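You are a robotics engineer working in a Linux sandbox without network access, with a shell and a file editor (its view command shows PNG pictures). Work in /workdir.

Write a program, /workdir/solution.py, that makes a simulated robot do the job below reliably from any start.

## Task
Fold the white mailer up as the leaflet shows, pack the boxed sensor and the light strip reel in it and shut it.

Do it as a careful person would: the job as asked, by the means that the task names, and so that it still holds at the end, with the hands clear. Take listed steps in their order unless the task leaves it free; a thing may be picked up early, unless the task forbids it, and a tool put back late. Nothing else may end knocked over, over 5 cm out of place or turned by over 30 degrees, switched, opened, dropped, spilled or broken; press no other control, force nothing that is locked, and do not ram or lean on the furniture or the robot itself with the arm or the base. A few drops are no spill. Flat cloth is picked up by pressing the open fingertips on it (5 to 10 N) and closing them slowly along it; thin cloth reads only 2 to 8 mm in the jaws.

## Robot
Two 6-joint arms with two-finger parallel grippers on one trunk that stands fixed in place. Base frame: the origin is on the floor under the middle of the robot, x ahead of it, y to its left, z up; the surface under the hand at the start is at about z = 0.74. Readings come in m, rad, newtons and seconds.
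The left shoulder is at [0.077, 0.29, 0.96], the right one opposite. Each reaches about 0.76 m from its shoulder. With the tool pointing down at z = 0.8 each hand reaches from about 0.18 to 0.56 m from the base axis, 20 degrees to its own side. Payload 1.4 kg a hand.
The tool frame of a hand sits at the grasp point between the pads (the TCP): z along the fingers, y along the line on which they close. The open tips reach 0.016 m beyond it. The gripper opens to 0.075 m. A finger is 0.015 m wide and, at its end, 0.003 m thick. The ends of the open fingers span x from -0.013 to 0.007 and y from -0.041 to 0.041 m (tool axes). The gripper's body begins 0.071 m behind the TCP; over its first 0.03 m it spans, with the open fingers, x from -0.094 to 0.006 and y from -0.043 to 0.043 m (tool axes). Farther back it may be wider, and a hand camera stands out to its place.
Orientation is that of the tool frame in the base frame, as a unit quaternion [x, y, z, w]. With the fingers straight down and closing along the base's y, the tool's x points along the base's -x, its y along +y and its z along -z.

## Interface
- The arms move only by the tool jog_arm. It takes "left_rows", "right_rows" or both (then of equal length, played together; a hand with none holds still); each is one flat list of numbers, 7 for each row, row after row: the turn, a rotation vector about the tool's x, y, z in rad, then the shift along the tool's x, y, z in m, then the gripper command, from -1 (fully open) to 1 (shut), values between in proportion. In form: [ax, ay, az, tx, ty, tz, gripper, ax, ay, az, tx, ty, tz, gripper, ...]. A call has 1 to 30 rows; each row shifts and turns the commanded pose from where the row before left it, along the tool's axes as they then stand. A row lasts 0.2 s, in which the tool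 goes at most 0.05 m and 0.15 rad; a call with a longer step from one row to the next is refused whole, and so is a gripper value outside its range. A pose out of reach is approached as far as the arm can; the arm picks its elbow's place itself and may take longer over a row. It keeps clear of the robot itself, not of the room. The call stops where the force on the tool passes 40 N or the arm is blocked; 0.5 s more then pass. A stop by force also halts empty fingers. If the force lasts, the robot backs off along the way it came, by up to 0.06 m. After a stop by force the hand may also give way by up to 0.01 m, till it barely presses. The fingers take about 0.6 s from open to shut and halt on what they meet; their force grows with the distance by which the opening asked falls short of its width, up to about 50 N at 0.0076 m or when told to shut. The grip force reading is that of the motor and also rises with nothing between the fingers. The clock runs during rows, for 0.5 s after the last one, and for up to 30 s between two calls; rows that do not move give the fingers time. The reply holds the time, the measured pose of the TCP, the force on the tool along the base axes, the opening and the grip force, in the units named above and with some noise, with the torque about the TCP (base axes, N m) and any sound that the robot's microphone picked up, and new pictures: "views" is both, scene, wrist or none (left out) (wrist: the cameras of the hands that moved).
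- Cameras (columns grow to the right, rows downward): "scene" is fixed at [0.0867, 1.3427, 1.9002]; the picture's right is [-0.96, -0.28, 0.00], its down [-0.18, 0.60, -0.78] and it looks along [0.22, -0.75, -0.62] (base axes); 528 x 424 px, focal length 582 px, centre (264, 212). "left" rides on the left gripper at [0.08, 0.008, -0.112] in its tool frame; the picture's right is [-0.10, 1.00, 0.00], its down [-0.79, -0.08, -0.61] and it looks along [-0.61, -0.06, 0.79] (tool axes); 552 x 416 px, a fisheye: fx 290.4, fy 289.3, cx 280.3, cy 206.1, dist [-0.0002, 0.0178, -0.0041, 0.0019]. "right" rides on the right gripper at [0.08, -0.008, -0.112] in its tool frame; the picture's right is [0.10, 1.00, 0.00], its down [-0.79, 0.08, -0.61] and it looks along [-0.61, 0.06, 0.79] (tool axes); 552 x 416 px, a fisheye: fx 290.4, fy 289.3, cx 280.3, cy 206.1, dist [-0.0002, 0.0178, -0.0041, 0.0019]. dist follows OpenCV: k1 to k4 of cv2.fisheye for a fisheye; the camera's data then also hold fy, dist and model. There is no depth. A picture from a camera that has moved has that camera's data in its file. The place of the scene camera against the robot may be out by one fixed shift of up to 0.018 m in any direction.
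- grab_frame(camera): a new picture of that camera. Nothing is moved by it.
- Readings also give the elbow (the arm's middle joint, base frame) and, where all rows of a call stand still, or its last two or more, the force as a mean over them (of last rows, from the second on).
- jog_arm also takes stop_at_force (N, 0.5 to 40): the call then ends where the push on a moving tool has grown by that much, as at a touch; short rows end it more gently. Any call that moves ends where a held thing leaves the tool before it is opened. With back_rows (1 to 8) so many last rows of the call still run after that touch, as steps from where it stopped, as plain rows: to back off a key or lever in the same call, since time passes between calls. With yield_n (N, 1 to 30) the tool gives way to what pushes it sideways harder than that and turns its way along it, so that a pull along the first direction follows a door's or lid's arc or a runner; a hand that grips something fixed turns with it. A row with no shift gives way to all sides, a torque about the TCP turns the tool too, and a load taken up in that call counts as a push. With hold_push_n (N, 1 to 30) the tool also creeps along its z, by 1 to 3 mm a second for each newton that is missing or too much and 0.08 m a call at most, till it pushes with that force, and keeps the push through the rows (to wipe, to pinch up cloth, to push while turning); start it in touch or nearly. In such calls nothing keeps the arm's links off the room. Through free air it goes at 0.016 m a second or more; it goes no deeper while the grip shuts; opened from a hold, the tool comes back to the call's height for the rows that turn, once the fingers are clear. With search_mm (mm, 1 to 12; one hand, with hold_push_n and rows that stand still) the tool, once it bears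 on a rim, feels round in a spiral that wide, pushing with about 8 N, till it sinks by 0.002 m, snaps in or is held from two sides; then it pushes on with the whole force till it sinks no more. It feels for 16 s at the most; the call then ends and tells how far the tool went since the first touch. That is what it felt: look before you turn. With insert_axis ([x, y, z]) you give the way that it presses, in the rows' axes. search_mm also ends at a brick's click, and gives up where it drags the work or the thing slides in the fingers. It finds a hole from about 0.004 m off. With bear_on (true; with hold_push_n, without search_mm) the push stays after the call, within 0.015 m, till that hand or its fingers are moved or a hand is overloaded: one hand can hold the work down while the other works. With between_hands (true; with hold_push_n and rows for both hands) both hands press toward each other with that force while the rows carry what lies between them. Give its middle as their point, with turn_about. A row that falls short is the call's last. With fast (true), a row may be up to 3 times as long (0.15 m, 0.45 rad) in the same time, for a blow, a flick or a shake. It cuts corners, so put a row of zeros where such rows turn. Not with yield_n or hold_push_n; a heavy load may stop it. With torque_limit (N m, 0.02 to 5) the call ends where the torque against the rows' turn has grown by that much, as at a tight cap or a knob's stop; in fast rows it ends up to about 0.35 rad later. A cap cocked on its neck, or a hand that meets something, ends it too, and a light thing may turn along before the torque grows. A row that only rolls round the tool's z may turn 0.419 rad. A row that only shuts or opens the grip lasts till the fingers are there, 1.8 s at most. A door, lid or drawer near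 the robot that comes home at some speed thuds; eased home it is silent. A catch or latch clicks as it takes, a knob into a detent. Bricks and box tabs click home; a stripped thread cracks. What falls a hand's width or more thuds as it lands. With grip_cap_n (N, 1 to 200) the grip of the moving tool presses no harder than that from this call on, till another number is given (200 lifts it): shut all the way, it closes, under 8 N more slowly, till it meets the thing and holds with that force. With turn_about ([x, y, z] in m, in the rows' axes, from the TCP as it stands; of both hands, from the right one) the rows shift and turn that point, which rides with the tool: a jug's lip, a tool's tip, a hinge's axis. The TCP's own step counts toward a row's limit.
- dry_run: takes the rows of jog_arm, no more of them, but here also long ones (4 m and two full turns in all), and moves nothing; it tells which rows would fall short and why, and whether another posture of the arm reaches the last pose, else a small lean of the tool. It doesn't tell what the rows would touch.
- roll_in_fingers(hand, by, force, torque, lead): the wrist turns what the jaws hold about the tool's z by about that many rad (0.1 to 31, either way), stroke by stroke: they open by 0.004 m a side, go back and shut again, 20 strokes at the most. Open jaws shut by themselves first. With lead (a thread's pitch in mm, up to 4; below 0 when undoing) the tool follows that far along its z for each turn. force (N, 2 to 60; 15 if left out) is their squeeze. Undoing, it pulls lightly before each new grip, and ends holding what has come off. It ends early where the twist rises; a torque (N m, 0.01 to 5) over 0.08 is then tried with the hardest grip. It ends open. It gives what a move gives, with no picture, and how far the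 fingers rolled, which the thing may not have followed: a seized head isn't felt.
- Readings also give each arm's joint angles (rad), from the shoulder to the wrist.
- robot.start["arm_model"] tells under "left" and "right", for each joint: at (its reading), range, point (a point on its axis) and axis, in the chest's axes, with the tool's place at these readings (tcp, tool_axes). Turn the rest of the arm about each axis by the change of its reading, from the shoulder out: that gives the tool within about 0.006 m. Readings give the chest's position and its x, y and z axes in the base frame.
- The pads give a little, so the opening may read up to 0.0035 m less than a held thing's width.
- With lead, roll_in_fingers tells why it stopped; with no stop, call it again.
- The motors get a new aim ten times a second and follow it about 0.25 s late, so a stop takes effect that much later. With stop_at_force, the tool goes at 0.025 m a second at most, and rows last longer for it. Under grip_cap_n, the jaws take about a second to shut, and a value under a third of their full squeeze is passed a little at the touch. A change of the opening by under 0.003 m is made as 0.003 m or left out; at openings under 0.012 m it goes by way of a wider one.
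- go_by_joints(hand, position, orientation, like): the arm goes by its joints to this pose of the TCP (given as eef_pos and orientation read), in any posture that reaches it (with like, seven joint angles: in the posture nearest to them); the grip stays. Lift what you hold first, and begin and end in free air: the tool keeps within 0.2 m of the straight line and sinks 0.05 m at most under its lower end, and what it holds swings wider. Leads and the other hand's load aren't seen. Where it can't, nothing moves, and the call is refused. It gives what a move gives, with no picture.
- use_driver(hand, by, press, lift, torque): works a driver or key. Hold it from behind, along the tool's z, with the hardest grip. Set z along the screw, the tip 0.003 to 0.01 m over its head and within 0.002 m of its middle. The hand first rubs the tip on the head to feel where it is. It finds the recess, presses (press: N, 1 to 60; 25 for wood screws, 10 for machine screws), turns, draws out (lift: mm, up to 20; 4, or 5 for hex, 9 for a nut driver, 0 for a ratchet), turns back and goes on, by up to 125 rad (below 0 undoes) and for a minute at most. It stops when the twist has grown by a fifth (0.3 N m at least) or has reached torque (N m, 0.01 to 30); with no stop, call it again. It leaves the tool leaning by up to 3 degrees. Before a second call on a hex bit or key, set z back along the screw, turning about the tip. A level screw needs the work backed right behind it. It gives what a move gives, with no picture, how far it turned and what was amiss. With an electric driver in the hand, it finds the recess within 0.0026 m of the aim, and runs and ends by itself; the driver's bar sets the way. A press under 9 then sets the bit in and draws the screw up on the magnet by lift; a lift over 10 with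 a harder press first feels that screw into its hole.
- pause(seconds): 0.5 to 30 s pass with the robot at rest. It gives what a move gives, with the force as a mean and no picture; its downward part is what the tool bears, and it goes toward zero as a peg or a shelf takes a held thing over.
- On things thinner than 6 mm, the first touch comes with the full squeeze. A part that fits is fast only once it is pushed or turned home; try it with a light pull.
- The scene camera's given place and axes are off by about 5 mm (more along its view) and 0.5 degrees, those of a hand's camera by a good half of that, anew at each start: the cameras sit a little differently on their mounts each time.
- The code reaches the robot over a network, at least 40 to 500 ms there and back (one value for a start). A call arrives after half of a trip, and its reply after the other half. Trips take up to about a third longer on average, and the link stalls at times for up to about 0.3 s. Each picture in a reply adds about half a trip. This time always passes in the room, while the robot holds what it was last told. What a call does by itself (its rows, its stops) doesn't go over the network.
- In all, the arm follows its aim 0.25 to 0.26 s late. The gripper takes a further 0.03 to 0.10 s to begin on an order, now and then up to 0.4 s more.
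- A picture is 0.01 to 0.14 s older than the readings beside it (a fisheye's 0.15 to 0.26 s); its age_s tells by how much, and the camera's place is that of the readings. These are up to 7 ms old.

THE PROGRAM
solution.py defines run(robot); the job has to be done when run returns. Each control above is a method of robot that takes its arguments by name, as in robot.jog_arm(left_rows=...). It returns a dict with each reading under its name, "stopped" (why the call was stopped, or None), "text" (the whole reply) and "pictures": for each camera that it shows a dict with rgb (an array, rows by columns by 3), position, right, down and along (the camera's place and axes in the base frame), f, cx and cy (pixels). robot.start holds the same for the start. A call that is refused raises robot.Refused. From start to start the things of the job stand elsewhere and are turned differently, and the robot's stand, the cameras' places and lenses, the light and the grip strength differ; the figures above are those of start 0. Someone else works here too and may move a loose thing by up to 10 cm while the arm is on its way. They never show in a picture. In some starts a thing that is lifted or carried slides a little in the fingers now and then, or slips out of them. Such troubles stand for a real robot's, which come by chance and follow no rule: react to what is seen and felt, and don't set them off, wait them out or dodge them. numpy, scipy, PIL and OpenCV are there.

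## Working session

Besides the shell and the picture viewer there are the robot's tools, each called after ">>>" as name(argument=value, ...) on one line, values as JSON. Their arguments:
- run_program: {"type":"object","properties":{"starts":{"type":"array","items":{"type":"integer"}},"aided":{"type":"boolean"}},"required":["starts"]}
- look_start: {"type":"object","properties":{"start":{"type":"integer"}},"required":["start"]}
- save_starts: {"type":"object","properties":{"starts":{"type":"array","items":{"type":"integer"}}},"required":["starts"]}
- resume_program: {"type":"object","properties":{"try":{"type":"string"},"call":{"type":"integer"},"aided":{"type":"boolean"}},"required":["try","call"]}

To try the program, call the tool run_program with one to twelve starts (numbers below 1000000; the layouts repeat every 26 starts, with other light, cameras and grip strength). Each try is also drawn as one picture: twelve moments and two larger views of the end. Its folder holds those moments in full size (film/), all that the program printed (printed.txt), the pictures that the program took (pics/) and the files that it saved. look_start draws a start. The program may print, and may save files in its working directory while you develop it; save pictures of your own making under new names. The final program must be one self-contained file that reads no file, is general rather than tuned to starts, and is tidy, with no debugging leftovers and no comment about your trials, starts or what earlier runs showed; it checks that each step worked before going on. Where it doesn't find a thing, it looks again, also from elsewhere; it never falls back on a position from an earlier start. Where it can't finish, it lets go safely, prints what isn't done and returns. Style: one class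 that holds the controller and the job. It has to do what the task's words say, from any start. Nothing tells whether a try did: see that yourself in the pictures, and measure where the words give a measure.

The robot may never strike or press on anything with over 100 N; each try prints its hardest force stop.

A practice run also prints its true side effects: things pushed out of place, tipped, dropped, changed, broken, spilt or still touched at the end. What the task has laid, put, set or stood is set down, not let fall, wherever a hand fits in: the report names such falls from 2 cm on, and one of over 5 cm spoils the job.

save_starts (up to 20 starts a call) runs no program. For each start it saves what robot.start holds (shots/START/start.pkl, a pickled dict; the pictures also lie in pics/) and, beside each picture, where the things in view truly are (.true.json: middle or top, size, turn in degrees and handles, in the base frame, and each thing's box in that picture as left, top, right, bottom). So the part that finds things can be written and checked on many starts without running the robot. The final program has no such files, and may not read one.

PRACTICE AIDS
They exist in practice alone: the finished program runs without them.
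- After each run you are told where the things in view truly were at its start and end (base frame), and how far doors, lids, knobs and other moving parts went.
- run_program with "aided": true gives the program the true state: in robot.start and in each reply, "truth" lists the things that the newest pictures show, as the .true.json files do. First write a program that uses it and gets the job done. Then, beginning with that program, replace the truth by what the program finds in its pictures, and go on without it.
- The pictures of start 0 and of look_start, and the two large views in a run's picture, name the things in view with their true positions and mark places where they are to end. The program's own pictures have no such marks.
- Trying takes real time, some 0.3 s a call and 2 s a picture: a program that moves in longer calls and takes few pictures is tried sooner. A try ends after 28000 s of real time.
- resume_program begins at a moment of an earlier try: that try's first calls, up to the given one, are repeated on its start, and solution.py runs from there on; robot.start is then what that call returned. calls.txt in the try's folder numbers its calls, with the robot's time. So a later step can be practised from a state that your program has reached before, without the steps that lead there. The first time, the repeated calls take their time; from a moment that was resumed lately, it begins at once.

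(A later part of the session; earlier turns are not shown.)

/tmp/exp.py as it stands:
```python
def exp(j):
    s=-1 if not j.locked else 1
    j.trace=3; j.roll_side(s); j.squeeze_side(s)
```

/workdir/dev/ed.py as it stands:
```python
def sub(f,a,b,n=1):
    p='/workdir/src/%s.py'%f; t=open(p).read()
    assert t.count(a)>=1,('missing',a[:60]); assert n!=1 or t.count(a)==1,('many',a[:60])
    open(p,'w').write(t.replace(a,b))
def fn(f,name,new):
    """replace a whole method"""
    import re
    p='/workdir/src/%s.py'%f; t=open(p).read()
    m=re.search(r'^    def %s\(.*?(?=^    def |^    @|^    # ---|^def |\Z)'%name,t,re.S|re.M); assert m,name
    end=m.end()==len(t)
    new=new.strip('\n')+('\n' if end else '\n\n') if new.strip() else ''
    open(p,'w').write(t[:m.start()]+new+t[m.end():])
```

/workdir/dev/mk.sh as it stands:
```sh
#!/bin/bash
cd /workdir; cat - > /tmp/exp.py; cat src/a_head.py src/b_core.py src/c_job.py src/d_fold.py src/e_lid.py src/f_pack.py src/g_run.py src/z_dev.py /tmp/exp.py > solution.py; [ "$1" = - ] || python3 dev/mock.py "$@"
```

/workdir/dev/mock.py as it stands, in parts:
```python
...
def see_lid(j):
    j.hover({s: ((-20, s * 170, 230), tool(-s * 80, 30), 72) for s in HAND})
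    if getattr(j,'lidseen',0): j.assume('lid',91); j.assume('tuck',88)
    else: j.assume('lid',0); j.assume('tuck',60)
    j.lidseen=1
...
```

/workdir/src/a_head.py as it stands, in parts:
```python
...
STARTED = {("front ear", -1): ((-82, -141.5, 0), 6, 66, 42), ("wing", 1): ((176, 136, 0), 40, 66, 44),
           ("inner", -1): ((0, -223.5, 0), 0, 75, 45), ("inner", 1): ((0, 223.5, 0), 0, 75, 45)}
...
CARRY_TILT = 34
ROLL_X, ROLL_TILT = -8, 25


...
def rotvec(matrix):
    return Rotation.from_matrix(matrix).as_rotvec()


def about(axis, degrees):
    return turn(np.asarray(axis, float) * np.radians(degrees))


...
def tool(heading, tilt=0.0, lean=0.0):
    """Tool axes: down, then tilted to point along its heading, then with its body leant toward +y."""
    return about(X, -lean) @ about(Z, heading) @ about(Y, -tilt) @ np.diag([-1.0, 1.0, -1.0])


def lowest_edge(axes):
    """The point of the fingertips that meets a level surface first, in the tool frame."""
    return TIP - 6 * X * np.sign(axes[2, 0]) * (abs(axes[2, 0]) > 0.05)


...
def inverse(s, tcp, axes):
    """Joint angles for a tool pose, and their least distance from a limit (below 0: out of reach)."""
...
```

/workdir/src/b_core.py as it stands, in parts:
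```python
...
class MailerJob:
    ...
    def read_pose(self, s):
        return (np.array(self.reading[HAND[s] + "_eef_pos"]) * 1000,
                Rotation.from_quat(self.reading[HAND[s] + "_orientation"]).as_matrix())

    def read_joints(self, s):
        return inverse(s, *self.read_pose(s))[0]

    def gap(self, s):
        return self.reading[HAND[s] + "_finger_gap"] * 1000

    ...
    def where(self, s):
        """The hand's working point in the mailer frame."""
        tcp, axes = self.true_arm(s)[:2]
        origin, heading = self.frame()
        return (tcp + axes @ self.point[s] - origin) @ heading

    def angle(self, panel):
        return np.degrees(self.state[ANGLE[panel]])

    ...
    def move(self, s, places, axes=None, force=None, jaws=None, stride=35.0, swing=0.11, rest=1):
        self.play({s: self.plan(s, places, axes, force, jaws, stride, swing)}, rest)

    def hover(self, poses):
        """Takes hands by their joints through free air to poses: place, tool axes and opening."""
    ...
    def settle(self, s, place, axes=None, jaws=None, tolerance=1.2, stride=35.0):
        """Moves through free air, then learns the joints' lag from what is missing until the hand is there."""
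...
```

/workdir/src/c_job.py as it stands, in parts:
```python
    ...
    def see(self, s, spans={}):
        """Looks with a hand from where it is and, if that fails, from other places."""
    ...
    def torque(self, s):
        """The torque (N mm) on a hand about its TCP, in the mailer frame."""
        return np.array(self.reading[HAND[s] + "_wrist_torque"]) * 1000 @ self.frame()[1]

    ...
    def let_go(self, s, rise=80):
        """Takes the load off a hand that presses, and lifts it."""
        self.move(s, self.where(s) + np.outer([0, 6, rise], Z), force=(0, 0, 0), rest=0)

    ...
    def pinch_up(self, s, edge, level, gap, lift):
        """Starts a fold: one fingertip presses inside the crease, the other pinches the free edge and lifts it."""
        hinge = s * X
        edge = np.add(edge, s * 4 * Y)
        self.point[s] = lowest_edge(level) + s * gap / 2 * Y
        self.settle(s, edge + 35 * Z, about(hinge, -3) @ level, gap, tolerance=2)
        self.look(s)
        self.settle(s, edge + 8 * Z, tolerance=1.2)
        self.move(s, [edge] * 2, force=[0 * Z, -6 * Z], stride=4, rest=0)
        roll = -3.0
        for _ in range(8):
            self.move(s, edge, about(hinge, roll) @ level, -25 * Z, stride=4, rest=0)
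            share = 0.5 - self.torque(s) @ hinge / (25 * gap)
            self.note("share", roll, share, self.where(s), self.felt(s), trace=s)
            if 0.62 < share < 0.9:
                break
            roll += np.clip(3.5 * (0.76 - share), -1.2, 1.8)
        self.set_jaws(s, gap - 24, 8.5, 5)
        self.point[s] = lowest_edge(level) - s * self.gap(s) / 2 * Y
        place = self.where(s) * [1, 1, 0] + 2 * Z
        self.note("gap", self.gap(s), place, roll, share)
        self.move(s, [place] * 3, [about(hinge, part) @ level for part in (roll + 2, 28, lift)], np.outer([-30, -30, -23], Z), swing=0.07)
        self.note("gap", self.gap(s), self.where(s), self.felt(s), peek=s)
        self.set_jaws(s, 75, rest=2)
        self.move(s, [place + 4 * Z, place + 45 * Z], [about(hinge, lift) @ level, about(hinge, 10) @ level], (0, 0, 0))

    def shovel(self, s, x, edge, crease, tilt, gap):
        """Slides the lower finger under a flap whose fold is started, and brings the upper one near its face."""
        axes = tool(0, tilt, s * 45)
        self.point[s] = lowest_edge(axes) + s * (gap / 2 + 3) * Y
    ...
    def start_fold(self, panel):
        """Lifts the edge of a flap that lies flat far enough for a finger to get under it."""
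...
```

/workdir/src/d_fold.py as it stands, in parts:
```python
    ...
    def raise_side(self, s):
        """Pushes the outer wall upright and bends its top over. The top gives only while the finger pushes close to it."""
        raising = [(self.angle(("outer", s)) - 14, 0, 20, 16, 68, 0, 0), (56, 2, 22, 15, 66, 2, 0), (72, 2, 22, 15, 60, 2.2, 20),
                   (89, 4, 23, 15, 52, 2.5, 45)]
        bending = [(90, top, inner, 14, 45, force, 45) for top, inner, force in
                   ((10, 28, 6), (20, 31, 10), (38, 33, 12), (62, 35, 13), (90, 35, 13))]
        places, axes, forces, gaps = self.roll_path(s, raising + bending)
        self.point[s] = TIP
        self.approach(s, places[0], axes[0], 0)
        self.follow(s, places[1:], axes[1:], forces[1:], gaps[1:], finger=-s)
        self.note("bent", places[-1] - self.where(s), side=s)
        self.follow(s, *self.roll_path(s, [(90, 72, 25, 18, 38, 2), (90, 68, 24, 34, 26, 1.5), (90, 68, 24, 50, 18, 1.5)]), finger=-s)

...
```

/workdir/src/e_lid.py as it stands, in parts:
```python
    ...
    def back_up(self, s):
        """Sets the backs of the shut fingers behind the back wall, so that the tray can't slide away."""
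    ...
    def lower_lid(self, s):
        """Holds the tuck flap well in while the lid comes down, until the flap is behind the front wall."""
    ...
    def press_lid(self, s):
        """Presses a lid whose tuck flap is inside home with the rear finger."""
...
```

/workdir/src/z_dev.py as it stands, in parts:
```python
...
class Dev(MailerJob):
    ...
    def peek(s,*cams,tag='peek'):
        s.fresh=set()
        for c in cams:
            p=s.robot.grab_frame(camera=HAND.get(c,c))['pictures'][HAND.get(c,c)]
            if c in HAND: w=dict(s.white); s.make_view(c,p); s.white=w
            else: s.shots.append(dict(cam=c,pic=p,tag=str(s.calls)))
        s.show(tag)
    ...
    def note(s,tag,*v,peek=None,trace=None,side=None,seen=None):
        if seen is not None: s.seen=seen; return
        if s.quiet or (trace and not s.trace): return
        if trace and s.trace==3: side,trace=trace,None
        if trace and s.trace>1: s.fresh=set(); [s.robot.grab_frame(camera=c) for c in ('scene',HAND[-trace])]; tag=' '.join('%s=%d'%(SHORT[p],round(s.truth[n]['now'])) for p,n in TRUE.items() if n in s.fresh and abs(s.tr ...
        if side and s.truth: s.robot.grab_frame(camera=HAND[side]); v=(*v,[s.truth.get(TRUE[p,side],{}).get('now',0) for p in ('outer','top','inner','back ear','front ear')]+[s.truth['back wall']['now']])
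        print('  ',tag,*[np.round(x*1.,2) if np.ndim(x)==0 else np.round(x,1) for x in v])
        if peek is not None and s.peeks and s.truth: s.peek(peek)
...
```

>>> resume_program(try="115_start264", call=456, aided=true)

```text
start 264: the program ran to its end; ended at 695 s after 34 calls; force stops 0; side effects: kit mailer right side is still touched; kit mailer right inner is still touched; kit mailer left side is still touched; kit mailer left inner is still touched; picture: runs/118_start264/film.png
truly, at the start (base frame, m): white mailer middle [0.518, 0.034, 0.741], turned 135.0 degrees; boxed sensor middle [0.489, 0.388, 0.749], turned 149.0 degrees; white mailer inside top [0.515, 0.031, 0.743], turned 135.0 degrees; light strip reel middle [0.567, -0.333, 0.748], turned 26.0 degrees; white mailer right inner wall middle [0.381, 0.171, 0.741], turned to 0.0 degrees (shut 90.0, open 0.0); white mailer right wall top middle [0.405, 0.147, 0.741], turned to 0.0 degrees (shut 90.0, open 0.0); white mailer right back ear middle [0.375, 0.054, 0.741], turned to 0.0 degrees (shut 90.0, open 0.0); white mailer right outer wall middle [0.429, 0.122, 0.741], turned to -0.0 degrees (shut 90.0, open 0.0); white mailer right lid wing middle [0.32, -0.015, 0.741], turned to 0.0 degrees (shut 90.0, open 0.0); white mailer right front ear middle [0.498, 0.176, 0.741], turned to -0.0 degrees (shut 90.0, open 0.0); white mailer back wall middle [0.455, -0.028, 0.741], turned to -0.0 degrees (shut 90.0, open 0.0); white mailer lid middle [0.394, -0.089, 0.741], turned to -0.0 degrees (shut 90.0, open 0.0); white mailer front wall middle [0.58, 0.096, 0.741], turned to 0.0 degrees (shut 90.0, open 0.0); white mailer tuck flap middle [0.336, -0.148, 0.741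], turned to -0.0 degrees (shut 90.0, open 0.0); white mailer left lid wing middle [0.468, -0.164, 0.741], turned to 0.0 degrees (shut 90.0, open 0.0); white mailer left back ear middle [0.538, -0.109, 0.741], turned to 0.0 degrees (shut 90.0, open 0.0)
truly, at the end (base frame, m): white mailer middle [0.401, -0.009, 0.742], turned -92.0 degrees; boxed sensor middle [0.489, 0.388, 0.749], turned 149.0 degrees; light strip reel middle [0.567, -0.333, 0.748], turned 26.0 degrees; white mailer left front ear middle [0.373, 0.082, 0.773], turned to 90.0 degrees (shut 90.0, open 0.0); white mailer right front ear middle [0.366, -0.098, 0.772], turned to 90.0 degrees (shut 90.0, open 0.0); white mailer left inner wall middle [0.405, 0.078, 0.776], turned to 106.4 degrees (shut 90.0, open 0.0); white mailer left outer wall middle [0.405, 0.084, 0.774], turned to 90.4 degrees (shut 90.0, open 0.0); white mailer right inner wall middle [0.398, -0.096, 0.775], turned to 100.1 degrees (shut 90.0, open 0.0); white mailer right wall top middle [0.398, -0.099, 0.805], turned to 80.2 degrees (shut 90.0, open 0.0); white mailer right outer wall middle [0.398, -0.102, 0.773], turned to 90.4 degrees (shut 90.0, open 0.0); white mailer left wall top middle [0.405, 0.08, 0.806], turned to 73.8 degrees (shut 90.0, open 0.0); white mailer front wall middle [0.344, -0.007, 0.773], turned to 88.5 degrees (shut 90.0, open 0.0); white mailer right lid wing middle [0.459, -0.117, 0.86], turned to 0.1 degrees (shut 90.0, open 0.0); white mailer left lid wing middle [0.464, 0.093, 0.861], turned to 6.2 degrees (shut 90.0, open 0.0); white mailer back wall middle [0.459, -0.011, 0.774], turned to 87.4 degrees (shut 90.0, open 0.0); white mailer lid middle [0.463, -0.012, 0.86], turned to 0.2 degrees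 (shut 90.0, open 0.0)
truly, parts that move: white mailer right inner wall turns from 90 (shut) to 0 (open) degrees: 0 at the start, 0 to 111.7 on the way, 100.1 at the end; white mailer right wall top turns from 90 (shut) to 0 (open) degrees: 0 at the start, -0.1 to 98.8 on the way, 80.2 at the end; white mailer right back ear turns from 90 (shut) to 0 (open) degrees: 0 at the start, -5.7 to 141.2 on the way, 90 at the end; white mailer right outer wall turns from 90 (shut) to 0 (open) degrees: -0 at the start, -0.1 to 90.5 on the way, 90.4 at the end; white mailer right lid wing turns from 90 (shut) to 0 (open) degrees: 0 at the start, 0 to 0.1 on the way, 0.1 at the end; white mailer right front ear turns from 90 (shut) to 0 (open) degrees: -0 at the start, -77.8 to 156.8 on the way, 90 at the end; white mailer back wall turns from 90 (shut) to 0 (open) degrees: -0 at the start, -0 to 87.8 on the way, 87.4 at the end; white mailer lid turns from 90 (shut) to 0 (open) degrees: -0 at the start, -0 to 13.7 on the way, 0.2 at the end
== roll_side(1)
   follow [ -8.  136.2  74. ] [ 5.1  4.3 -2. ] [ 0.  -2.   0.3] [61.4  1.2 18.6 85.9 86.9 87.1]
   follow [ -8.  114.5  83. ] [-1.5  1.3 -3.7] [ 0.4 -1.2 -0.5] [74.5  1.8 18.8 87.6 88.2 87.1]
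   follow [-8.  88.8 85.4] [ 1.   1.6 -2.8] [ 0.3 -1.  -1.8] [90.3  4.3 23.2 89.8 89.8 87.1]
   follow [-8.  84.6 83.2] [ 0.1  1.7 -0.7] [ 0.5 -3.5 -4.9] [90.4 10.7 32.8 90.  90.  87.1]
   follow [-8.  81.  80.9] [1.  2.5 4.5] [ 0.4 -4.6 -8.7] [90.4 30.9 42.3 90.  90.  87.1]
   follow [-8.  76.3 75.9] [ 1.3 -3.3 13.1] [ -0.5  -0.2 -10.5] [85.5 83.  40.5 89.  89.1 87.1]
   follow [-8.  73.1 67.5] [  0.5 -10.7  10. ] [-1.8  7.  -8.8] [86.5 82.1 49.9 89.1 89.2 87.1]
   follow [-8.  74.1 57.8] [-0.5 -9.4  2.3] [-1.8 11.1 -6. ] [87.2 85.  50.5 89.2 89.3 87.1]
   bent [-0.5 -9.4  2.3] [87.2 85.1 50.5 89.2 89.3 87.1]
   follow [-8.  68.7 65.9] [ 0.  -0.   1.6] [ 0.  0. -2.] [86.  74.8 34.5 89.  89.2 87.1]
   follow [-8.  52.9 67.4] [1.4 0.4 1.2] [-0.3  0.4 -0.9] [84.6 69.9 32.9 88.9 89.  87.1]
   follow [-8.  36.9 66.8] [2.3 0.1 1.6] [-0.3  0.7 -0.6] [84.7 69.8 32.9 88.9 89.1 87.1]
   follow [-8.  40.5 45.3] [4.2 0.5 1.2] [ 0.  0. -2.] [84.3 75.6 49.  88.9 89.  87.1]
   follow [-8.  51.3 29.5] [ 2.5 -0.1  2.3] [ 0.4  0.1 -2.6] [88.5 94.5 47.3 89.3 89.4 87.1]
   follow [-8.  63.3 21.7] [2.8 2.2 0.1] [ 0.4  0.3 -1.5] [88.9 98.  55.4 89.4 89.4 87.7]
   follow [-8.  71.2 19.2] [ 1.9  4.  -1.6] [ 0.7  0.6 -0.6] [90.3 91.6 70.1 89.9 89.9 87.7]
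   squeezed 9.4 [-9.  86.6 21.5] [ 90.4  73.8 106.4  90.   90.   87.1]
DONE
```

>>> resume_program(try="115_start285", call=413, aided=true)

```text
start 285: the program ran to its end; ended at 627 s after 34 calls; force stops 1, the hardest at 41 N; side effects: kit mailer left back ear is still touched; kit mailer right side is still touched; kit mailer right inner is still touched; picture: runs/119_start285/film.png
truly, at the start (base frame, m): white mailer middle [0.327, 0.073, 0.741], turned -78.0 degrees; boxed sensor middle [0.403, 0.407, 0.749], turned 154.0 degrees; white mailer inside top [0.331, 0.074, 0.743], turned -78.0 degrees; light strip reel middle [0.484, -0.231, 0.748], turned -4.0 degrees; white mailer right wall top middle [0.36, -0.083, 0.741], turned to 0.0 degrees (shut 90.0, open 0.0); white mailer right outer wall middle [0.353, -0.049, 0.741], turned to -0.0 degrees (shut 90.0, open 0.0); white mailer right inner wall middle [0.368, -0.116, 0.741], turned to 0.0 degrees (shut 90.0, open 0.0); white mailer right front ear middle [0.266, -0.057, 0.741], turned to -0.0 degrees (shut 90.0, open 0.0); white mailer left wall top middle [0.293, 0.23, 0.741], turned to 0.0 degrees (shut 90.0, open 0.0); white mailer left inner wall middle [0.286, 0.263, 0.741], turned to 0.0 degrees (shut 90.0, open 0.0); white mailer left outer wall middle [0.301, 0.196, 0.741], turned to -0.0 degrees (shut 90.0, open 0.0); white mailer right back ear middle [0.436, -0.021, 0.741], turned to 0.0 degrees (shut 90.0, open 0.0); white mailer left back ear middle [0.388, 0.204, 0.741], turned to 0.0 degrees (shut 90.0, open 0.0); white mailer front wall middle [0.241, 0.055, 0.741], turned to 0.0 degrees (shut 90.0, open 0.0); white mailer left front ear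 middle [0.218, 0.168, 0.741], turned to -0.0 degrees (shut 90.0, open 0.0); white mailer left lid wing middle [0.476, 0.213, 0.741], turned to 0.0 degrees (shut 90.0, open 0.0)
truly, at the end (base frame, m): white mailer middle [0.388, 0.003, 0.742], turned -87.0 degrees; boxed sensor middle [0.403, 0.407, 0.749], turned 154.0 degrees; white mailer inside top [0.392, 0.003, 0.743], turned -87.0 degrees; light strip reel middle [0.501, -0.32, 0.748], turned -4.0 degrees; white mailer right front ear middle [0.36, -0.088, 0.772], turned to 90.0 degrees (shut 90.0, open 0.0); white mailer right inner wall middle [0.392, -0.084, 0.776], turned to 111.1 degrees (shut 90.0, open 0.0); white mailer right outer wall middle [0.392, -0.09, 0.773], turned to 90.4 degrees (shut 90.0, open 0.0); white mailer left back ear middle [0.418, 0.094, 0.773], turned to 91.2 degrees (shut 90.0, open 0.0); white mailer right wall top middle [0.392, -0.087, 0.806], turned to 68.9 degrees (shut 90.0, open 0.0); white mailer left front ear middle [0.352, 0.093, 0.772], turned to 84.9 degrees (shut 90.0, open 0.0); white mailer right back ear middle [0.426, -0.086, 0.773], turned to 90.0 degrees (shut 90.0, open 0.0); white mailer left outer wall middle [0.383, 0.128, 0.742], turned to 0.5 degrees (shut 90.0, open 0.0); white mailer left wall top middle [0.381, 0.163, 0.742], turned to 1.0 degrees (shut 90.0, open 0.0); white mailer left lid wing middle [0.445, 0.111, 0.86], turned to 5.0 degrees (shut 90.0, open 0.0); white mailer front wall middle [0.331, 0.0, 0.773], turned to 89.4 degrees (shut 90.0, open 0.0); white mailer back wall middle [0.447, 0.005, 0.773], turned to 86.2 degrees (shut 90.0, open 0.0)
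truly, parts that move: white mailer right wall top turns from 90 (shut) to 0 (open) degrees: 0 at the start, -0.5 to 97.6 on the way, 68.9 at the end; white mailer right outer wall turns from 90 (shut) to 0 (open) degrees: -0 at the start, -0.1 to 90.4 on the way, 90.4 at the end; white mailer right inner wall turns from 90 (shut) to 0 (open) degrees: 0 at the start, 0 to 111.1 on the way, 111.1 at the end; white mailer right front ear turns from 90 (shut) to 0 (open) degrees: -0 at the start, -77.7 to 157.3 on the way, 90 at the end; white mailer left wall top turns from 90 (shut) to 0 (open) degrees: 0 at the start, -0.1 to 7.7 on the way, 1 at the end; white mailer left inner wall turns from 90 (shut) to 0 (open) degrees: 0 at the start, 0 to 44.8 on the way, 18.2 at the end; white mailer left outer wall turns from 90 (shut) to 0 (open) degrees: -0 at the start, -0.1 to 1 on the way, 0.5 at the end; white mailer right back ear turns from 90 (shut) to 0 (open) degrees: 0 at the start, -6.6 to 144.9 on the way, 90 at the end
== roll_side(-1)
   follow [  -8.  -136.2   74. ] [-0.5 -1.8 -6.7] [0.  2.  0.3] [59.3  1.1 20.6 84.9 87.  85.9]
   follow [  -8.  -114.5   83. ] [ 1.  -1.4 -2. ] [ 0.1  2.2 -1.4] [73.4  1.7 21.3 87.1 88.2 85.9]
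   follow [ -8.  -88.8  85.4] [ 1.2 -1.3 -0.8] [ 0.3  2.1 -2.6] [89.9  3.7 24.8 89.5 89.6 85.9]
   follow [ -8.  -84.6  83.2] [ 0.9 -0.6  1.6] [ 0.4  4.3 -5.3] [90.4  9.8 33.2 90.  90.  85.9]
   follow [ -8.  -81.   80.9] [ 1.7 -2.   8.3] [ 0.2  5.4 -8.8] [90.4 38.8 46.9 90.  90.  85.9]
   follow [ -8.  -76.3  75.9] [ 2.2  4.3 17.7] [-1.   0.4 -9.6] [86.4 83.9 44.6 89.  89.2 85.9]
   follow [ -8.  -73.1  67.5] [ 1.8  9.9 11.8] [-2.7 -7.5 -6.6] [87.1 84.2 50.5 89.1 89.3 86. ]
   follow [ -8.  -74.1  57.8] [0.7 8.2 3. ] [ -2.8 -11.9  -3.3] [87.2 85.1 50.3 89.1 89.3 86. ]
   bent [0.7 8.2 3. ] [87.3 85.2 50.3 89.1 89.3 86. ]
   follow [ -8.  -68.7  65.9] [-0.2  1.7  1.8] [ 0.  0. -2.] [84.6 74.  35.4 88.8 89.1 86. ]
   follow [ -8.  -52.9  67.4] [-0.2  2.6  2.6] [-0.1  0.1 -1.2] [85.  69.7 34.3 88.8 89.1 86. ]
   follow [ -8.  -36.9  66.8] [ 1.3 -0.6 10.5] [-0.4  0.2 -0.7] [86.1 72.9 35.8 89.  89.2 86. ]
   follow [ -8.  -40.5  45.3] [ 3.   0.9 12.8] [ 0.  0. -2.] [85.9 77.6 53.4 88.9 89.2 86.1]
   follow [ -8.  -51.3  29.5] [2.4 2.2 6.8] [-1.5 -2.   2.3] [88.3 90.3 55.3 89.3 89.4 86.1]
   follow [ -8.  -63.3  21.7] [ 2.3 -1.2  3.4] [-2.2 -2.6  5.1] [88.9 97.6 57.5 89.4 89.4 86.1]
   follow [ -8.  -71.2  19.2] [ 1.9 -0.6  2. ] [-2.3 -3.1  7.1] [90.  91.5 70.6 89.6 89.6 86.1]
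   squeezed 10.0 [-10.  -89.8  18.8] [ 90.4  68.9 111.1  90.   90.   86.2]
DONE
```

```bash
cd /workdir && python3 - <<'E'
exec(open('/workdir/dev/ed.py').read())
sub('d_fold','''        raising = [(self.angle(("outer", s)) - 14, 0, 20, 16, 68, 0, 0), (56, 2, 22, 15, 66, 2, 0), (72, 2, 22, 15, 60, 2.2, 20),
                   (89, 4, 23, 15, 52, 2.5, 45)]
        bending = [(90, top, inner, 14, 45, force, 45) for top, inner, force in
''','''        raising = [(self.angle(("outer", s)) - 14, 0, 20, 14, 68, 0, 0), (56, 2, 22, 13, 66, 2, 0), (72, 2, 22, 13, 60, 2.2, 20)]
        raising += [(89, 4, 23, ALONG, lean, 2.5, 45) for lean in (52, 48, 45)]
        bending = [(90, top, inner, ALONG, 45, force, 45) for top, inner, force in
''')
sub('a_head','ROLL_X, ROLL_TILT = -8, 25','ROLL_X, ROLL_TILT = -8, 25\nALONG = 12')
E
grep -n "def sub" -A6 dev/ed.py | head -12
dev/mk.sh - <<'E'
def exp(j):
    global ALONG
    s=-1 if not j.locked else 1
    if abs(j.reading['t']-600.5)<2: ALONG=5
    j.trace=3; j.raise_side(s)
E
```

```text
1:def sub(f,a,b,n=1):
2-    p='/workdir/src/%s.py'%f; t=open(p).read()
3-    assert t.count(a)>=1,('missing',a[:60]); assert n!=1 or t.count(a)==1,('many',a[:60])
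4-    open(p,'w').write(t.replace(a,b))
5-def fn(f,name,new):
6-    """replace a whole method"""
7-    import re
```

>>> resume_program(try="115_start273", call=388, aided=true)

```text
start 273: the program ran to its end; ended at 664 s after 28 calls; force stops 0; side effects: kit mailer left back ear is still touched; kit mailer right inner is still touched; picture: runs/120_start273/film.png
truly, at the start (base frame, m): white mailer middle [0.484, -0.093, 0.741], turned -102.0 degrees; boxed sensor middle [0.55, 0.281, 0.749], turned 129.0 degrees; white mailer inside top [0.488, -0.094, 0.743], turned -102.0 degrees; light strip reel middle [0.523, -0.411, 0.748], turned 25.0 degrees; white mailer left front ear middle [0.423, 0.038, 0.741], turned to -0.0 degrees (shut 90.0, open 0.0); white mailer front wall middle [0.398, -0.075, 0.741], turned to 0.0 degrees (shut 90.0, open 0.0); white mailer left wall top middle [0.517, 0.064, 0.741], turned to 0.0 degrees (shut 90.0, open 0.0); white mailer left outer wall middle [0.51, 0.029, 0.741], turned to -0.0 degrees (shut 90.0, open 0.0); white mailer left inner wall middle [0.525, 0.097, 0.741], turned to 0.0 degrees (shut 90.0, open 0.0); white mailer right front ear middle [0.376, -0.187, 0.741], turned to -0.0 degrees (shut 90.0, open 0.0); white mailer left back ear middle [0.593, 0.002, 0.741], turned to 0.0 degrees (shut 90.0, open 0.0); white mailer right inner wall middle [0.444, -0.283, 0.741], turned to 0.0 degrees (shut 90.0, open 0.0); white mailer back wall middle [0.57, -0.111, 0.741], turned to -0.0 degrees (shut 90.0, open 0.0); white mailer right outer wall middle [0.458, -0.215, 0.741], turned to -0.0 degrees (shut 90.0, open 0.0); white mailer right wall top middle [0.451, -0.249, 0.741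], turned to 0.0 degrees (shut 90.0, open 0.0); white mailer left lid wing middle [0.677, -0.026, 0.741], turned to 0.0 degrees (shut 90.0, open 0.0)
truly, at the end (base frame, m): white mailer middle [0.412, 0.013, 0.741], turned -84.0 degrees; boxed sensor middle [0.51, 0.376, 0.749], turned -179.0 degrees; light strip reel middle [0.523, -0.411, 0.748], turned 25.0 degrees; white mailer right inner wall middle [0.418, -0.045, 0.802], turned to 28.3 degrees (shut 90.0, open 0.0); white mailer right wall top middle [0.421, -0.078, 0.806], turned to 71.7 degrees (shut 90.0, open 0.0); white mailer left back ear middle [0.435, 0.106, 0.773], turned to 88.5 degrees (shut 90.0, open 0.0); white mailer left front ear middle [0.371, 0.101, 0.772], turned to 85.6 degrees (shut 90.0, open 0.0); white mailer right front ear middle [0.39, -0.08, 0.772], turned to 89.4 degrees (shut 90.0, open 0.0); white mailer right outer wall middle [0.422, -0.081, 0.773], turned to 88.3 degrees (shut 90.0, open 0.0); white mailer left outer wall middle [0.399, 0.137, 0.742], turned to 0.1 degrees (shut 90.0, open 0.0); white mailer right back ear middle [0.454, -0.073, 0.773], turned to 89.3 degrees (shut 90.0, open 0.0); white mailer left wall top middle [0.396, 0.172, 0.742], turned to 1.0 degrees (shut 90.0, open 0.0); white mailer front wall middle [0.355, 0.007, 0.773], turned to 89.5 degrees (shut 90.0, open 0.0); white mailer left lid wing middle [0.46, 0.123, 0.86], turned to 5.2 degrees (shut 90.0, open 0.0); white mailer right lid wing middle [0.483, -0.086, 0.86], turned to 0.0 degrees (shut 90.0, open 0.0); white mailer back wall middle [0.469, 0.019, 0.773], turned to 87.8 degrees (shut 90.0, open 0.0)
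truly, parts that move: white mailer left front ear turns from 90 (shut) to 0 (open) degrees: -0 at the start, -0 to 85.6 on the way, 85.6 at the end; white mailer front wall turns from 90 (shut) to 0 (open) degrees: 0 at the start, 0 to 89.8 on the way, 89.5 at the end; white mailer left wall top turns from 90 (shut) to 0 (open) degrees: 0 at the start, 0 to 1 on the way, 1 at the end; white mailer left outer wall turns from 90 (shut) to 0 (open) degrees: -0 at the start, -0 to 0.1 on the way, 0.1 at the end; white mailer left inner wall turns from 90 (shut) to 0 (open) degrees: 0 at the start, 0 to 17.4 on the way, 17.4 at the end; white mailer right front ear turns from 90 (shut) to 0 (open) degrees: -0 at the start, -0 to 90.1 on the way, 89.4 at the end; white mailer left back ear turns from 90 (shut) to 0 (open) degrees: 0 at the start, 0 to 88.5 on the way, 88.5 at the end; white mailer right inner wall turns from 90 (shut) to 0 (open) degrees: 0 at the start, 0 to 43.8 on the way, 28.3 at the end
   follow [  -8.  -135.8   72. ] [ 2.2 -5.  -5.7] [0.  2.  0.3] [61.9  1.2 21.2 86.3 87.2 87.6]
   follow [  -8.  -114.7   81. ] [ 1.1 -2.1 -1.9] [ 0.   1.1 -1. ] [74.8  1.5 21.7 87.8 88.3 87.6]
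   follow [ -8.  -90.1  82.7] [-2.2 -1.4 -3.1] [ 0.1  0.7 -2. ] [90.3  3.8 25.9 89.8 89.8 87.6]
   follow [ -8.  -90.1  82.7] [-3.5 -0.  -0.8] [-0.2  0.3 -2.3] [90.1  3.8 25.9 89.7 89.7 87.6]
   follow [ -8.  -90.1  82.7] [-3.1  1.6  0.4] [-0.7 -0.  -2. ] [89.8  3.8 25.9 89.5 89.5 87.7]
   follow [ -8.  -85.9  81.6] [-0.7  2.   3.6] [-1.1  2.5 -4.4] [90.4 10.8 34.3 90.1 90.  87.7]
   follow [ -8.  -82.5  79.6] [-0.4  1.6  4.8] [-1.5  4.  -7.8] [90.4 31.6 39.7 90.1 90.1 87.7]
   follow [ -8.  -78.2  75.2] [0.2 3.3 7. ] [ -2.    1.2 -10.3] [89.4 71.5 39.7 89.5 89.5 87.7]
   follow [ -8.  -75.1  67.8] [ 2.6  8.8 10.1] [ -2.5  -4.5 -10.5] [87.5 88.7 43.8 89.2 89.3 87.7]
   follow [ -8.  -75.7  58.9] [0.9 9.5 2.8] [-2.3 -9.  -7.5] [88.  91.9 43.1 89.3 89.4 87.7]
   bent [0.9 9.5 2.8] [88.1 92.  43.1 89.3 89.4 87.7]
   follow [ -8.  -68.7  65.9] [-1.4  2.2  1.8] [ 0.  0. -2.] [86.  80.3 30.9 89.1 89.2 87.8]
   follow [ -8.  -52.9  67.4] [-1.   1.7  0.5] [-0.3  0.1 -1.1] [85.5 72.6 29.1 89.  89.2 87.7]
   follow [ -8.  -36.9  66.8] [-0.9 -1.5  1.8] [-0.4  0.4 -1.1] [88.5 71.5 28.3 89.4 89.4 87.7]
DONE
```

>>> resume_program(try="115_start285", call=413, aided=true)

```text
start 285: the program ran to its end; ended at 619 s after 28 calls; force stops 0; side effects: kit mailer left back ear is still touched; kit mailer right inner is still touched; picture: runs/121_start285/film.png
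truly, at the start (base frame, m): white mailer middle [0.327, 0.073, 0.741], turned -78.0 degrees; boxed sensor middle [0.403, 0.407, 0.749], turned 154.0 degrees; white mailer inside top [0.331, 0.074, 0.743], turned -78.0 degrees; light strip reel middle [0.484, -0.231, 0.748], turned -4.0 degrees; white mailer right wall top middle [0.36, -0.083, 0.741], turned to 0.0 degrees (shut 90.0, open 0.0); white mailer right outer wall middle [0.353, -0.049, 0.741], turned to -0.0 degrees (shut 90.0, open 0.0); white mailer right inner wall middle [0.368, -0.116, 0.741], turned to 0.0 degrees (shut 90.0, open 0.0); white mailer right front ear middle [0.266, -0.057, 0.741], turned to -0.0 degrees (shut 90.0, open 0.0); white mailer left wall top middle [0.293, 0.23, 0.741], turned to 0.0 degrees (shut 90.0, open 0.0); white mailer left inner wall middle [0.286, 0.263, 0.741], turned to 0.0 degrees (shut 90.0, open 0.0); white mailer left outer wall middle [0.301, 0.196, 0.741], turned to -0.0 degrees (shut 90.0, open 0.0); white mailer right back ear middle [0.436, -0.021, 0.741], turned to 0.0 degrees (shut 90.0, open 0.0); white mailer left back ear middle [0.388, 0.204, 0.741], turned to 0.0 degrees (shut 90.0, open 0.0); white mailer front wall middle [0.241, 0.055, 0.741], turned to 0.0 degrees (shut 90.0, open 0.0); white mailer left front ear middle [0.218, 0.168, 0.741], turned to -0.0 degrees (shut 90.0, open 0.0); white mailer left lid wing middle [0.476, 0.213, 0.741], turned to 0.0 degrees (shut 90.0, open 0.0)
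truly, at the end (base frame, m): white mailer middle [0.388, 0.006, 0.741], turned -88.0 degrees; boxed sensor middle [0.403, 0.407, 0.749], turned 154.0 degrees; light strip reel middle [0.501, -0.32, 0.748], turned -4.0 degrees; white mailer right inner wall middle [0.39, -0.06, 0.798], turned to 32.1 degrees (shut 90.0, open 0.0); white mailer left back ear middle [0.419, 0.096, 0.773], turned to 92.6 degrees (shut 90.0, open 0.0); white mailer right wall top middle [0.391, -0.093, 0.805], turned to 81.3 degrees (shut 90.0, open 0.0); white mailer right front ear middle [0.359, -0.085, 0.772], turned to 88.9 degrees (shut 90.0, open 0.0); white mailer right outer wall middle [0.391, -0.092, 0.773], turned to 81.7 degrees (shut 90.0, open 0.0); white mailer left front ear middle [0.354, 0.097, 0.772], turned to 84.9 degrees (shut 90.0, open 0.0); white mailer left outer wall middle [0.384, 0.131, 0.742], turned to 0.5 degrees (shut 90.0, open 0.0); white mailer right back ear middle [0.424, -0.083, 0.773], turned to 88.4 degrees (shut 90.0, open 0.0); white mailer left wall top middle [0.383, 0.166, 0.742], turned to 1.0 degrees (shut 90.0, open 0.0); white mailer front wall middle [0.331, 0.005, 0.773], turned to 89.4 degrees (shut 90.0, open 0.0); white mailer left lid wing middle [0.447, 0.113, 0.86], turned to 5.0 degrees (shut 90.0, open 0.0); white mailer back wall middle [0.447, 0.008, 0.773], turned to 86.2 degrees (shut 90.0, open 0.0); white mailer right lid wing middle [0.455, -0.097, 0.86], turned to 0.0 degrees (shut 90.0, open 0.0)
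truly, parts that move: white mailer right wall top turns from 90 (shut) to 0 (open) degrees: 0 at the start, 0 to 98.4 on the way, 81.3 at the end; white mailer right outer wall turns from 90 (shut) to 0 (open) degrees: -0 at the start, -0 to 90.5 on the way, 81.7 at the end; white mailer right inner wall turns from 90 (shut) to 0 (open) degrees: 0 at the start, 0 to 32.1 on the way, 32.1 at the end; white mailer right front ear turns from 90 (shut) to 0 (open) degrees: -0 at the start, -0 to 90.2 on the way, 88.9 at the end; white mailer left wall top turns from 90 (shut) to 0 (open) degrees: 0 at the start, 0 to 1 on the way, 1 at the end; white mailer left inner wall turns from 90 (shut) to 0 (open) degrees: 0 at the start, 0 to 18.2 on the way, 18.2 at the end; white mailer left outer wall turns from 90 (shut) to 0 (open) degrees: -0 at the start, -0 to 0.6 on the way, 0.5 at the end; white mailer right back ear turns from 90 (shut) to 0 (open) degrees: 0 at the start, 0 to 90.5 on the way, 88.4 at the end
   follow [  -8.  -135.8   72. ] [ 0.7 -1.8 -6.1] [0.  2.  0.3] [59.3  1.1 20.6 84.9 87.  85.9]
   follow [  -8.  -114.7   81. ] [-0.7 -1.5 -2.9] [ 0.3  2.3 -1.4] [73.6  1.5 20.7 87.2 88.2 85.9]
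   follow [ -8.  -93.1  76.4] [ 2.2 -1.5 -1. ] [ 0.2  2.  -2.6] [90.3  3.9 22.1 89.9 89.9 85.9]
   follow [ -8.  -93.1  76.4] [-0.1  0.9  2.5] [ 0.5  1.9 -2.8] [90.1  2.9 22.1 89.7 89.7 85.9]
   follow [ -8.  -93.1  76.4] [-0.4  1.5  2.4] [ 0.3  1.7 -2.3] [89.6  2.7 22.1 89.5 89.5 85.9]
   follow [ -8.  -90.2  76.1] [1.  0.6 3.8] [ 0.1  4.2 -4.4] [90.5 13.4 26.2 90.4 90.2 86. ]
   follow [ -8.  -88.   75.2] [1.3 1.7 3.8] [-0.3  5.2 -7.6] [90.5 15.4 26.2 90.5 90.2 86. ]
   follow [ -8.  -84.8  73. ] [1.  3.3 3.2] [ -0.3   2.8 -10.5] [90.5 35.7 26.2 90.5 90.2 86.1]
   follow [ -8.  -82.1  68.6] [-0.2  4.3  3.7] [ -0.1  -1.9 -12. ] [90.4 71.1 24.6 90.  90.  86.1]
   follow [ -8.  -81.4  62.9] [-1.8  6.4  1.5] [-0.1 -6.9 -9.6] [90.1 98.3 23.7 89.7 89.7 86.1]
   bent [-1.8  6.4  1.5] [90.2 98.4 23.7 89.7 89.7 86.1]
   follow [ -8.  -68.7  65.9] [-2.   0.  -0.6] [ 0.  0. -2.] [83.5 78.4 27.1 88.6 89.  86.1]
   follow [ -8.  -52.9  67.4] [-0.5 -1.3  2.2] [-0.2 -0.1 -1.4] [82.  76.9 28.4 88.4 88.9 86.1]
   follow [ -8.  -36.9  66.8] [ 2.8  2.2 11.7] [-0.8 -1.  -0.1] [81.7 81.3 32.1 88.4 88.9 86.2]
DONE
```

```bash
cd /workdir && python3 - <<'E'
exec(open('/workdir/dev/ed.py').read())
sub('a_head','\nALONG = 12','')
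sub('d_fold','(89, 4, 23, ALONG, lean','(89, 4, 23, 10, lean')
sub('d_fold','(90, top, inner, ALONG, 45','(90, top, inner, 10, 45')
sub('d_fold','(56, 2, 22, 13, 66, 2, 0), (72, 2, 22, 13, 60, 2.2, 20)]','(56, 2, 22, 13, 66, 2, 0), (72, 2, 22, 12, 60, 2.2, 20)]')
E
dev/mk.sh - <<'E'
def exp(j):
    s=1; edge,tilt,gap,lift=STARTED['wing',1]; level=tool(0,tilt); hinge=X; edge=np.add(edge,4*Y)
    for F in 25,21,17:
        j.hover({s: (np.add(edge, [0, -s * 32, 85]), level, gap)})
        j.point[s] = lowest_edge(level) + s * gap / 2 * Y
        j.settle(s, [edge + 35 * Z,edge+8*Z], about(hinge, -3) @ level, gap, tolerance=2)
        j.move(s, [edge] * 2, force=[0 * Z, -6 * Z], stride=4, rest=0)
        try:
            for roll in -3,-1.2,-0.6,-0.9,-1.8,-1.2,0,-1.2,0.6,0.2:
                j.move(s, edge, about(hinge, roll) @ level, -F * Z, stride=4, rest=0)
                p,R=j.read_pose(1); c,Rc=j.command[1]
                print(F,roll,'share %.2f'%(0.5 - j.torque(s) @ hinge / (F * gap)),'err %.0f'%np.linalg.norm(c-p),'rot %.3f'%np.linalg.norm(rotvec(R.T@Rc)),'dq',np.round(100*(inverse(1,c,Rc)[0]-j.read_joints(1))),'t %.1f'%j.reading['t'])
        except Bumped: print('bumped at',F,roll)
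        j.let_go(s)
E
```

```text
(no output)
```

>>> resume_program(try="115_start266", call=171)

```text
start 266: the program ran to its end; ended at 313 s after 48 calls; force stops 0; side effects: none; picture: runs/122_start266/film.png
truly, at the start (base frame, m): white mailer middle [0.462, -0.036, 0.741], turned -114.0 degrees; boxed sensor middle [0.568, 0.343, 0.749], turned -140.0 degrees; white mailer inside top [0.466, -0.038, 0.743], turned -114.0 degrees; light strip reel middle [0.471, -0.476, 0.748], turned -149.0 degrees; white mailer right inner wall middle [0.383, -0.213, 0.741], turned to 0.0 degrees (shut 90.0, open 0.0); white mailer right wall top middle [0.397, -0.182, 0.741], turned to 0.0 degrees (shut 90.0, open 0.0)
truly, at the end (base frame, m): white mailer middle [0.404, 0.004, 0.742], turned -86.0 degrees; boxed sensor middle [0.568, 0.343, 0.749], turned -140.0 degrees; white mailer inside top [0.408, 0.004, 0.743], turned -86.0 degrees; light strip reel middle [0.471, -0.476, 0.748], turned -149.0 degrees; white mailer left lid wing middle [0.57, 0.123, 0.742], turned to 0.2 degrees (shut 90.0, open 0.0); white mailer left back ear middle [0.481, 0.126, 0.742], turned to 0.1 degrees (shut 90.0, open 0.0); white mailer lid middle [0.578, 0.018, 0.741], turned to 0.0 degrees (shut 90.0, open 0.0); white mailer back wall middle [0.492, 0.011, 0.742], turned to -0.0 degrees (shut 90.0, open 0.0); white mailer tuck flap middle [0.66, 0.024, 0.742], turned to 0.0 degrees (shut 90.0, open 0.0); white mailer left outer wall middle [0.394, 0.129, 0.742], turned to 0.0 degrees (shut 90.0, open 0.0); white mailer left wall top middle [0.391, 0.164, 0.742], turned to 1.2 degrees (shut 90.0, open 0.0); white mailer left inner wall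 middle [0.389, 0.196, 0.751], turned to 17.1 degrees (shut 90.0, open 0.0); white mailer right lid wing middle [0.586, -0.087, 0.742], turned to 0.0 degrees (shut 90.0, open 0.0); white mailer left front ear middle [0.323, 0.107, 0.772], turned to -40.3 degrees (shut 90.0, open 0.0); white mailer front wall middle [0.348, 0.0, 0.773], turned to 91.1 degrees (shut 90.0, open 0.0); white mailer right back ear middle [0.499, -0.104, 0.742], turned to 0.0 degrees (shut 90.0, open 0.0)
truly, parts that move: white mailer right inner wall turns from 90 (shut) to 0 (open) degrees: 0 at the start, 0 to 19.1 on the way, 19.1 at the end; white mailer right wall top turns from 90 (shut) to 0 (open) degrees: 0 at the start, 0 to 1.3 on the way, 1.3 at the end; white mailer left inner wall turns from 90 (shut) to 0 (open) degrees: 17.1 at the start, 17.1 to 17.1 on the way, 17.1 at the end; white mailer left wall top turns from 90 (shut) to 0 (open) degrees: 1.2 at the start, 1.2 to 1.2 on the way, 1.2 at the end; white mailer left outer wall turns from 90 (shut) to 0 (open) degrees: -0 at the start, -0 to -0 on the way, 0 at the end; white mailer left front ear turns from 90 (shut) to 0 (open) degrees: -40.3 at the start, -40.3 to -40.3 on the way, -40.3 at the end; white mailer left back ear turns from 90 (shut) to 0 (open) degrees: 0 at the start, 0 to 0.1 on the way, 0.1 at the end; white mailer front wall turns from 90 (shut) to 0 (open) degrees: 91.2 at the start, 91.1 to 91.2 on the way, 91.1 at the end
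25 -3 share -0.03 err 171 rot 0.486 dq [-0. 18.  8. 22. -9.  3.] t 267.0
25 -1.2 share 0.57 err 164 rot 0.474 dq [ 1. 18.  7. 23. -8.  3.] t 267.8
25 -0.6 share 0.78 err 164 rot 0.467 dq [ 2. 18.  7. 22. -7.  3.] t 268.7
25 -0.9 share 0.29 err 150 rot 0.429 dq [  0.  14.   9.  20. -10.   6.] t 269.5
25 -1.8 share 0.19 err 151 rot 0.433 dq [ -0.  13.  10.  20. -10.   6.] t 270.4
25 -1.2 share 0.59 err 165 rot 0.468 dq [ 1. 17.  8. 22. -8.  3.] t 271.2
   !! 184 ['stopped in row 1 (left hand): the arm was blocked (hand on something outside); the commanded pose is now the measured one']
bumped at 25 0
21 -3 share -0.03 err 143 rot 0.398 dq [-1. 15.  6. 19. -7.  3.] t 283.5
21 -1.2 share 0.70 err 142 rot 0.412 dq [ 1. 15.  5. 21. -6.  3.] t 284.4
21 -0.6 share 0.82 err 141 rot 0.409 dq [ 1. 15.  5. 21. -6.  2.] t 285.2
21 -0.9 share 0.25 err 117 rot 0.337 dq [-0. 11.  6. 17. -8.  6.] t 286.1
21 -1.8 share 0.06 err 118 rot 0.347 dq [-0. 11.  6. 18. -9.  6.] t 287.1
21 -1.2 share 0.51 err 143 rot 0.414 dq [ 1. 15.  5. 21. -6.  2.] t 288.0
21 0 share 0.90 err 141 rot 0.405 dq [ 2. 15.  5. 21. -5.  2.] t 288.8
21 -1.2 share 0.24 err 118 rot 0.333 dq [-0. 10.  7. 15. -9.  5.] t 289.7
21 0.6 share 1.04 err 142 rot 0.402 dq [ 2. 15.  5. 20. -4.  2.] t 290.6
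21 0.2 share 0.41 err 117 rot 0.325 dq [ 0. 11.  7. 15. -7.  5.] t 291.4
17 -3 share -0.07 err 116 rot 0.314 dq [-1. 12.  5. 14. -6.  3.] t 302.6
17 -1.2 share 0.72 err 114 rot 0.330 dq [ 1. 12.  3. 18. -4.  2.] t 303.4
17 -0.6 share 0.85 err 113 rot 0.324 dq [ 1. 12.  3. 17. -4.  2.] t 304.3
17 -0.9 share 0.31 err 90 rot 0.259 dq [-0.  7.  5. 13. -7.  5.] t 305.1
17 -1.8 share 0.02 err 91 rot 0.268 dq [-0.  7.  5. 14. -8.  5.] t 306.0
17 -1.2 share 0.65 err 114 rot 0.322 dq [ 1. 12.  4. 16. -4.  2.] t 306.9
17 0 share 0.97 err 113 rot 0.322 dq [ 2. 13.  3. 17. -3.  1.] t 307.8
17 -1.2 share 0.12 err 90 rot 0.259 dq [-0.  7.  5. 13. -7.  4.] t 308.6
17 0.6 share 1.04 err 113 rot 0.319 dq [ 2. 13.  4. 16. -3.  1.] t 309.5
17 0.2 share 0.48 err 90 rot 0.250 dq [ 0.  8.  5. 12. -6.  4.] t 310.4
DONE
```

```bash
cd /workdir && python3 - <<'E'
exec(open('/workdir/dev/ed.py').read())
sub('c_job','''@ level, -25 * Z, stride=4, rest=0)
            share = 0.5 - self.torque(s) @ hinge / (25 * gap)''','''@ level, -21 * Z, stride=4, rest=0)
            share = 0.5 - self.torque(s) @ hinge / (21 * gap)''')
sub('c_job','if 0.62 < share < 0.9:','if 0.6 < share < 0.92:')
sub('c_job','roll += np.clip(3.5 * (0.76 - share), -1.2, 1.8)','roll += np.clip(2.8 * (0.76 - share), -1.0, 1.6)')
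sub('c_job','''        self.note("gap", self.gap(s), place, roll, share)
''','''        self.note("gap", self.gap(s), place, roll, share)
        for _ in range(3):
            if s * (place - edge)[1] + self.gap(s) < -3:
                break
            roll += 0.7
            self.move(s, place, about(hinge, roll) @ level, rest=3)
            self.point[s] = lowest_edge(level) - s * self.gap(s) / 2 * Y
            self.note("closer", self.gap(s), self.where(s))
''')
sub('c_job','''"""Starts a fold: one fingertip presses inside the crease, the other pinches the free edge and lifts it."""''','''"""Starts a fold: one fingertip presses inside the crease, the other pinches the free edge and lifts it.

        The hand rolls until the inner fingertip bears most of the load, and on until the outer one has slid up to the edge.
        """''')
E
dev/mk.sh - <<'E'
def exp(j):
    if j.reading['t']<300: j.start_fold(('wing',1)); return
    j.see_lid(); j.back_up(-1); j.see(1); j.trace=2; j.lower_lid(1); j.trace=0; j.peek(1,-1); j.press_lid(1)
E
```

```text
(no output)
```

>>> resume_program(try="115_start266", call=171)

```text
start 266: the program ran to its end; ended at 285 s after 16 calls; force stops 0; side effects: none; picture: runs/123_start266/film.png
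truly, at the start (base frame, m): white mailer middle [0.462, -0.036, 0.741], turned -114.0 degrees; boxed sensor middle [0.568, 0.343, 0.749], turned -140.0 degrees; white mailer inside top [0.466, -0.038, 0.743], turned -114.0 degrees; light strip reel middle [0.471, -0.476, 0.748], turned -149.0 degrees; white mailer right inner wall middle [0.383, -0.213, 0.741], turned to 0.0 degrees (shut 90.0, open 0.0); white mailer right wall top middle [0.397, -0.182, 0.741], turned to 0.0 degrees (shut 90.0, open 0.0)
truly, at the end (base frame, m): white mailer middle [0.398, 0.0, 0.742], turned -85.0 degrees; boxed sensor middle [0.568, 0.343, 0.749], turned -140.0 degrees; white mailer inside top [0.402, 0.0, 0.743], turned -85.0 degrees; light strip reel middle [0.471, -0.476, 0.748], turned -149.0 degrees; white mailer left lid wing middle [0.563, 0.119, 0.748], turned to 17.2 degrees (shut 90.0, open 0.0); white mailer left back ear middle [0.474, 0.122, 0.742], turned to 0.1 degrees (shut 90.0, open 0.0); white mailer lid middle [0.572, 0.015, 0.741], turned to 0.0 degrees (shut 90.0, open 0.0); white mailer back wall middle [0.486, 0.008, 0.742], turned to -0.0 degrees (shut 90.0, open 0.0); white mailer tuck flap middle [0.654, 0.023, 0.742], turned to 0.1 degrees (shut 90.0, open 0.0); white mailer left outer wall middle [0.387, 0.125, 0.742], turned to 0.0 degrees (shut 90.0, open 0.0); white mailer left wall top middle [0.384, 0.159, 0.742], turned to 1.1 degrees (shut 90.0, open 0.0); white mailer left inner wall middle [0.381, 0.192, 0.751], turned to 17.1 degrees (shut 90.0, open 0.0); white mailer right lid wing middle [0.581, -0.09, 0.742], turned to 0.0 degrees (shut 90.0, open 0.0); white mailer left front ear middle [0.317, 0.102, 0.772], turned to -40.3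 degrees (shut 90.0, open 0.0); white mailer right back ear middle [0.494, -0.107, 0.742], turned to 0.0 degrees (shut 90.0, open 0.0); white mailer front wall middle [0.342, -0.005, 0.773], turned to 91.1 degrees (shut 90.0, open 0.0)
truly, parts that move: white mailer right inner wall turns from 90 (shut) to 0 (open) degrees: 0 at the start, 0 to 19.1 on the way, 19.1 at the end; white mailer right wall top turns from 90 (shut) to 0 (open) degrees: 0 at the start, 0 to 1.3 on the way, 1.3 at the end; white mailer left inner wall turns from 90 (shut) to 0 (open) degrees: 17.1 at the start, 17.1 to 17.1 on the way, 17.1 at the end; white mailer left wall top turns from 90 (shut) to 0 (open) degrees: 1.2 at the start, 1.1 to 1.2 on the way, 1.1 at the end; white mailer left outer wall turns from 90 (shut) to 0 (open) degrees: -0 at the start, -0 to -0 on the way, 0 at the end; white mailer left front ear turns from 90 (shut) to 0 (open) degrees: -40.3 at the start, -40.3 to -40.3 on the way, -40.3 at the end; white mailer left back ear turns from 90 (shut) to 0 (open) degrees: 0 at the start, 0 to 0.1 on the way, 0.1 at the end; white mailer front wall turns from 90 (shut) to 0 (open) degrees: 91.2 at the start, 91.1 to 91.2 on the way, 91.1 at the end
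  #0 Llook F~92 Lfe~-40 Li~18 Rfe~-40 Ri~21 | 403 -6 3.1 
   gap 63.7 [168.4  75.8   2. ] -1.4 0.68
   closer 59.1 [165.5  80.7  -5.6]
   gap 50.2 [170.2  79.   -4.4] [ 2.1  0.5 22.4]
  #1 Llook Lw~16 | 399 -12 3.7 
DONE
```

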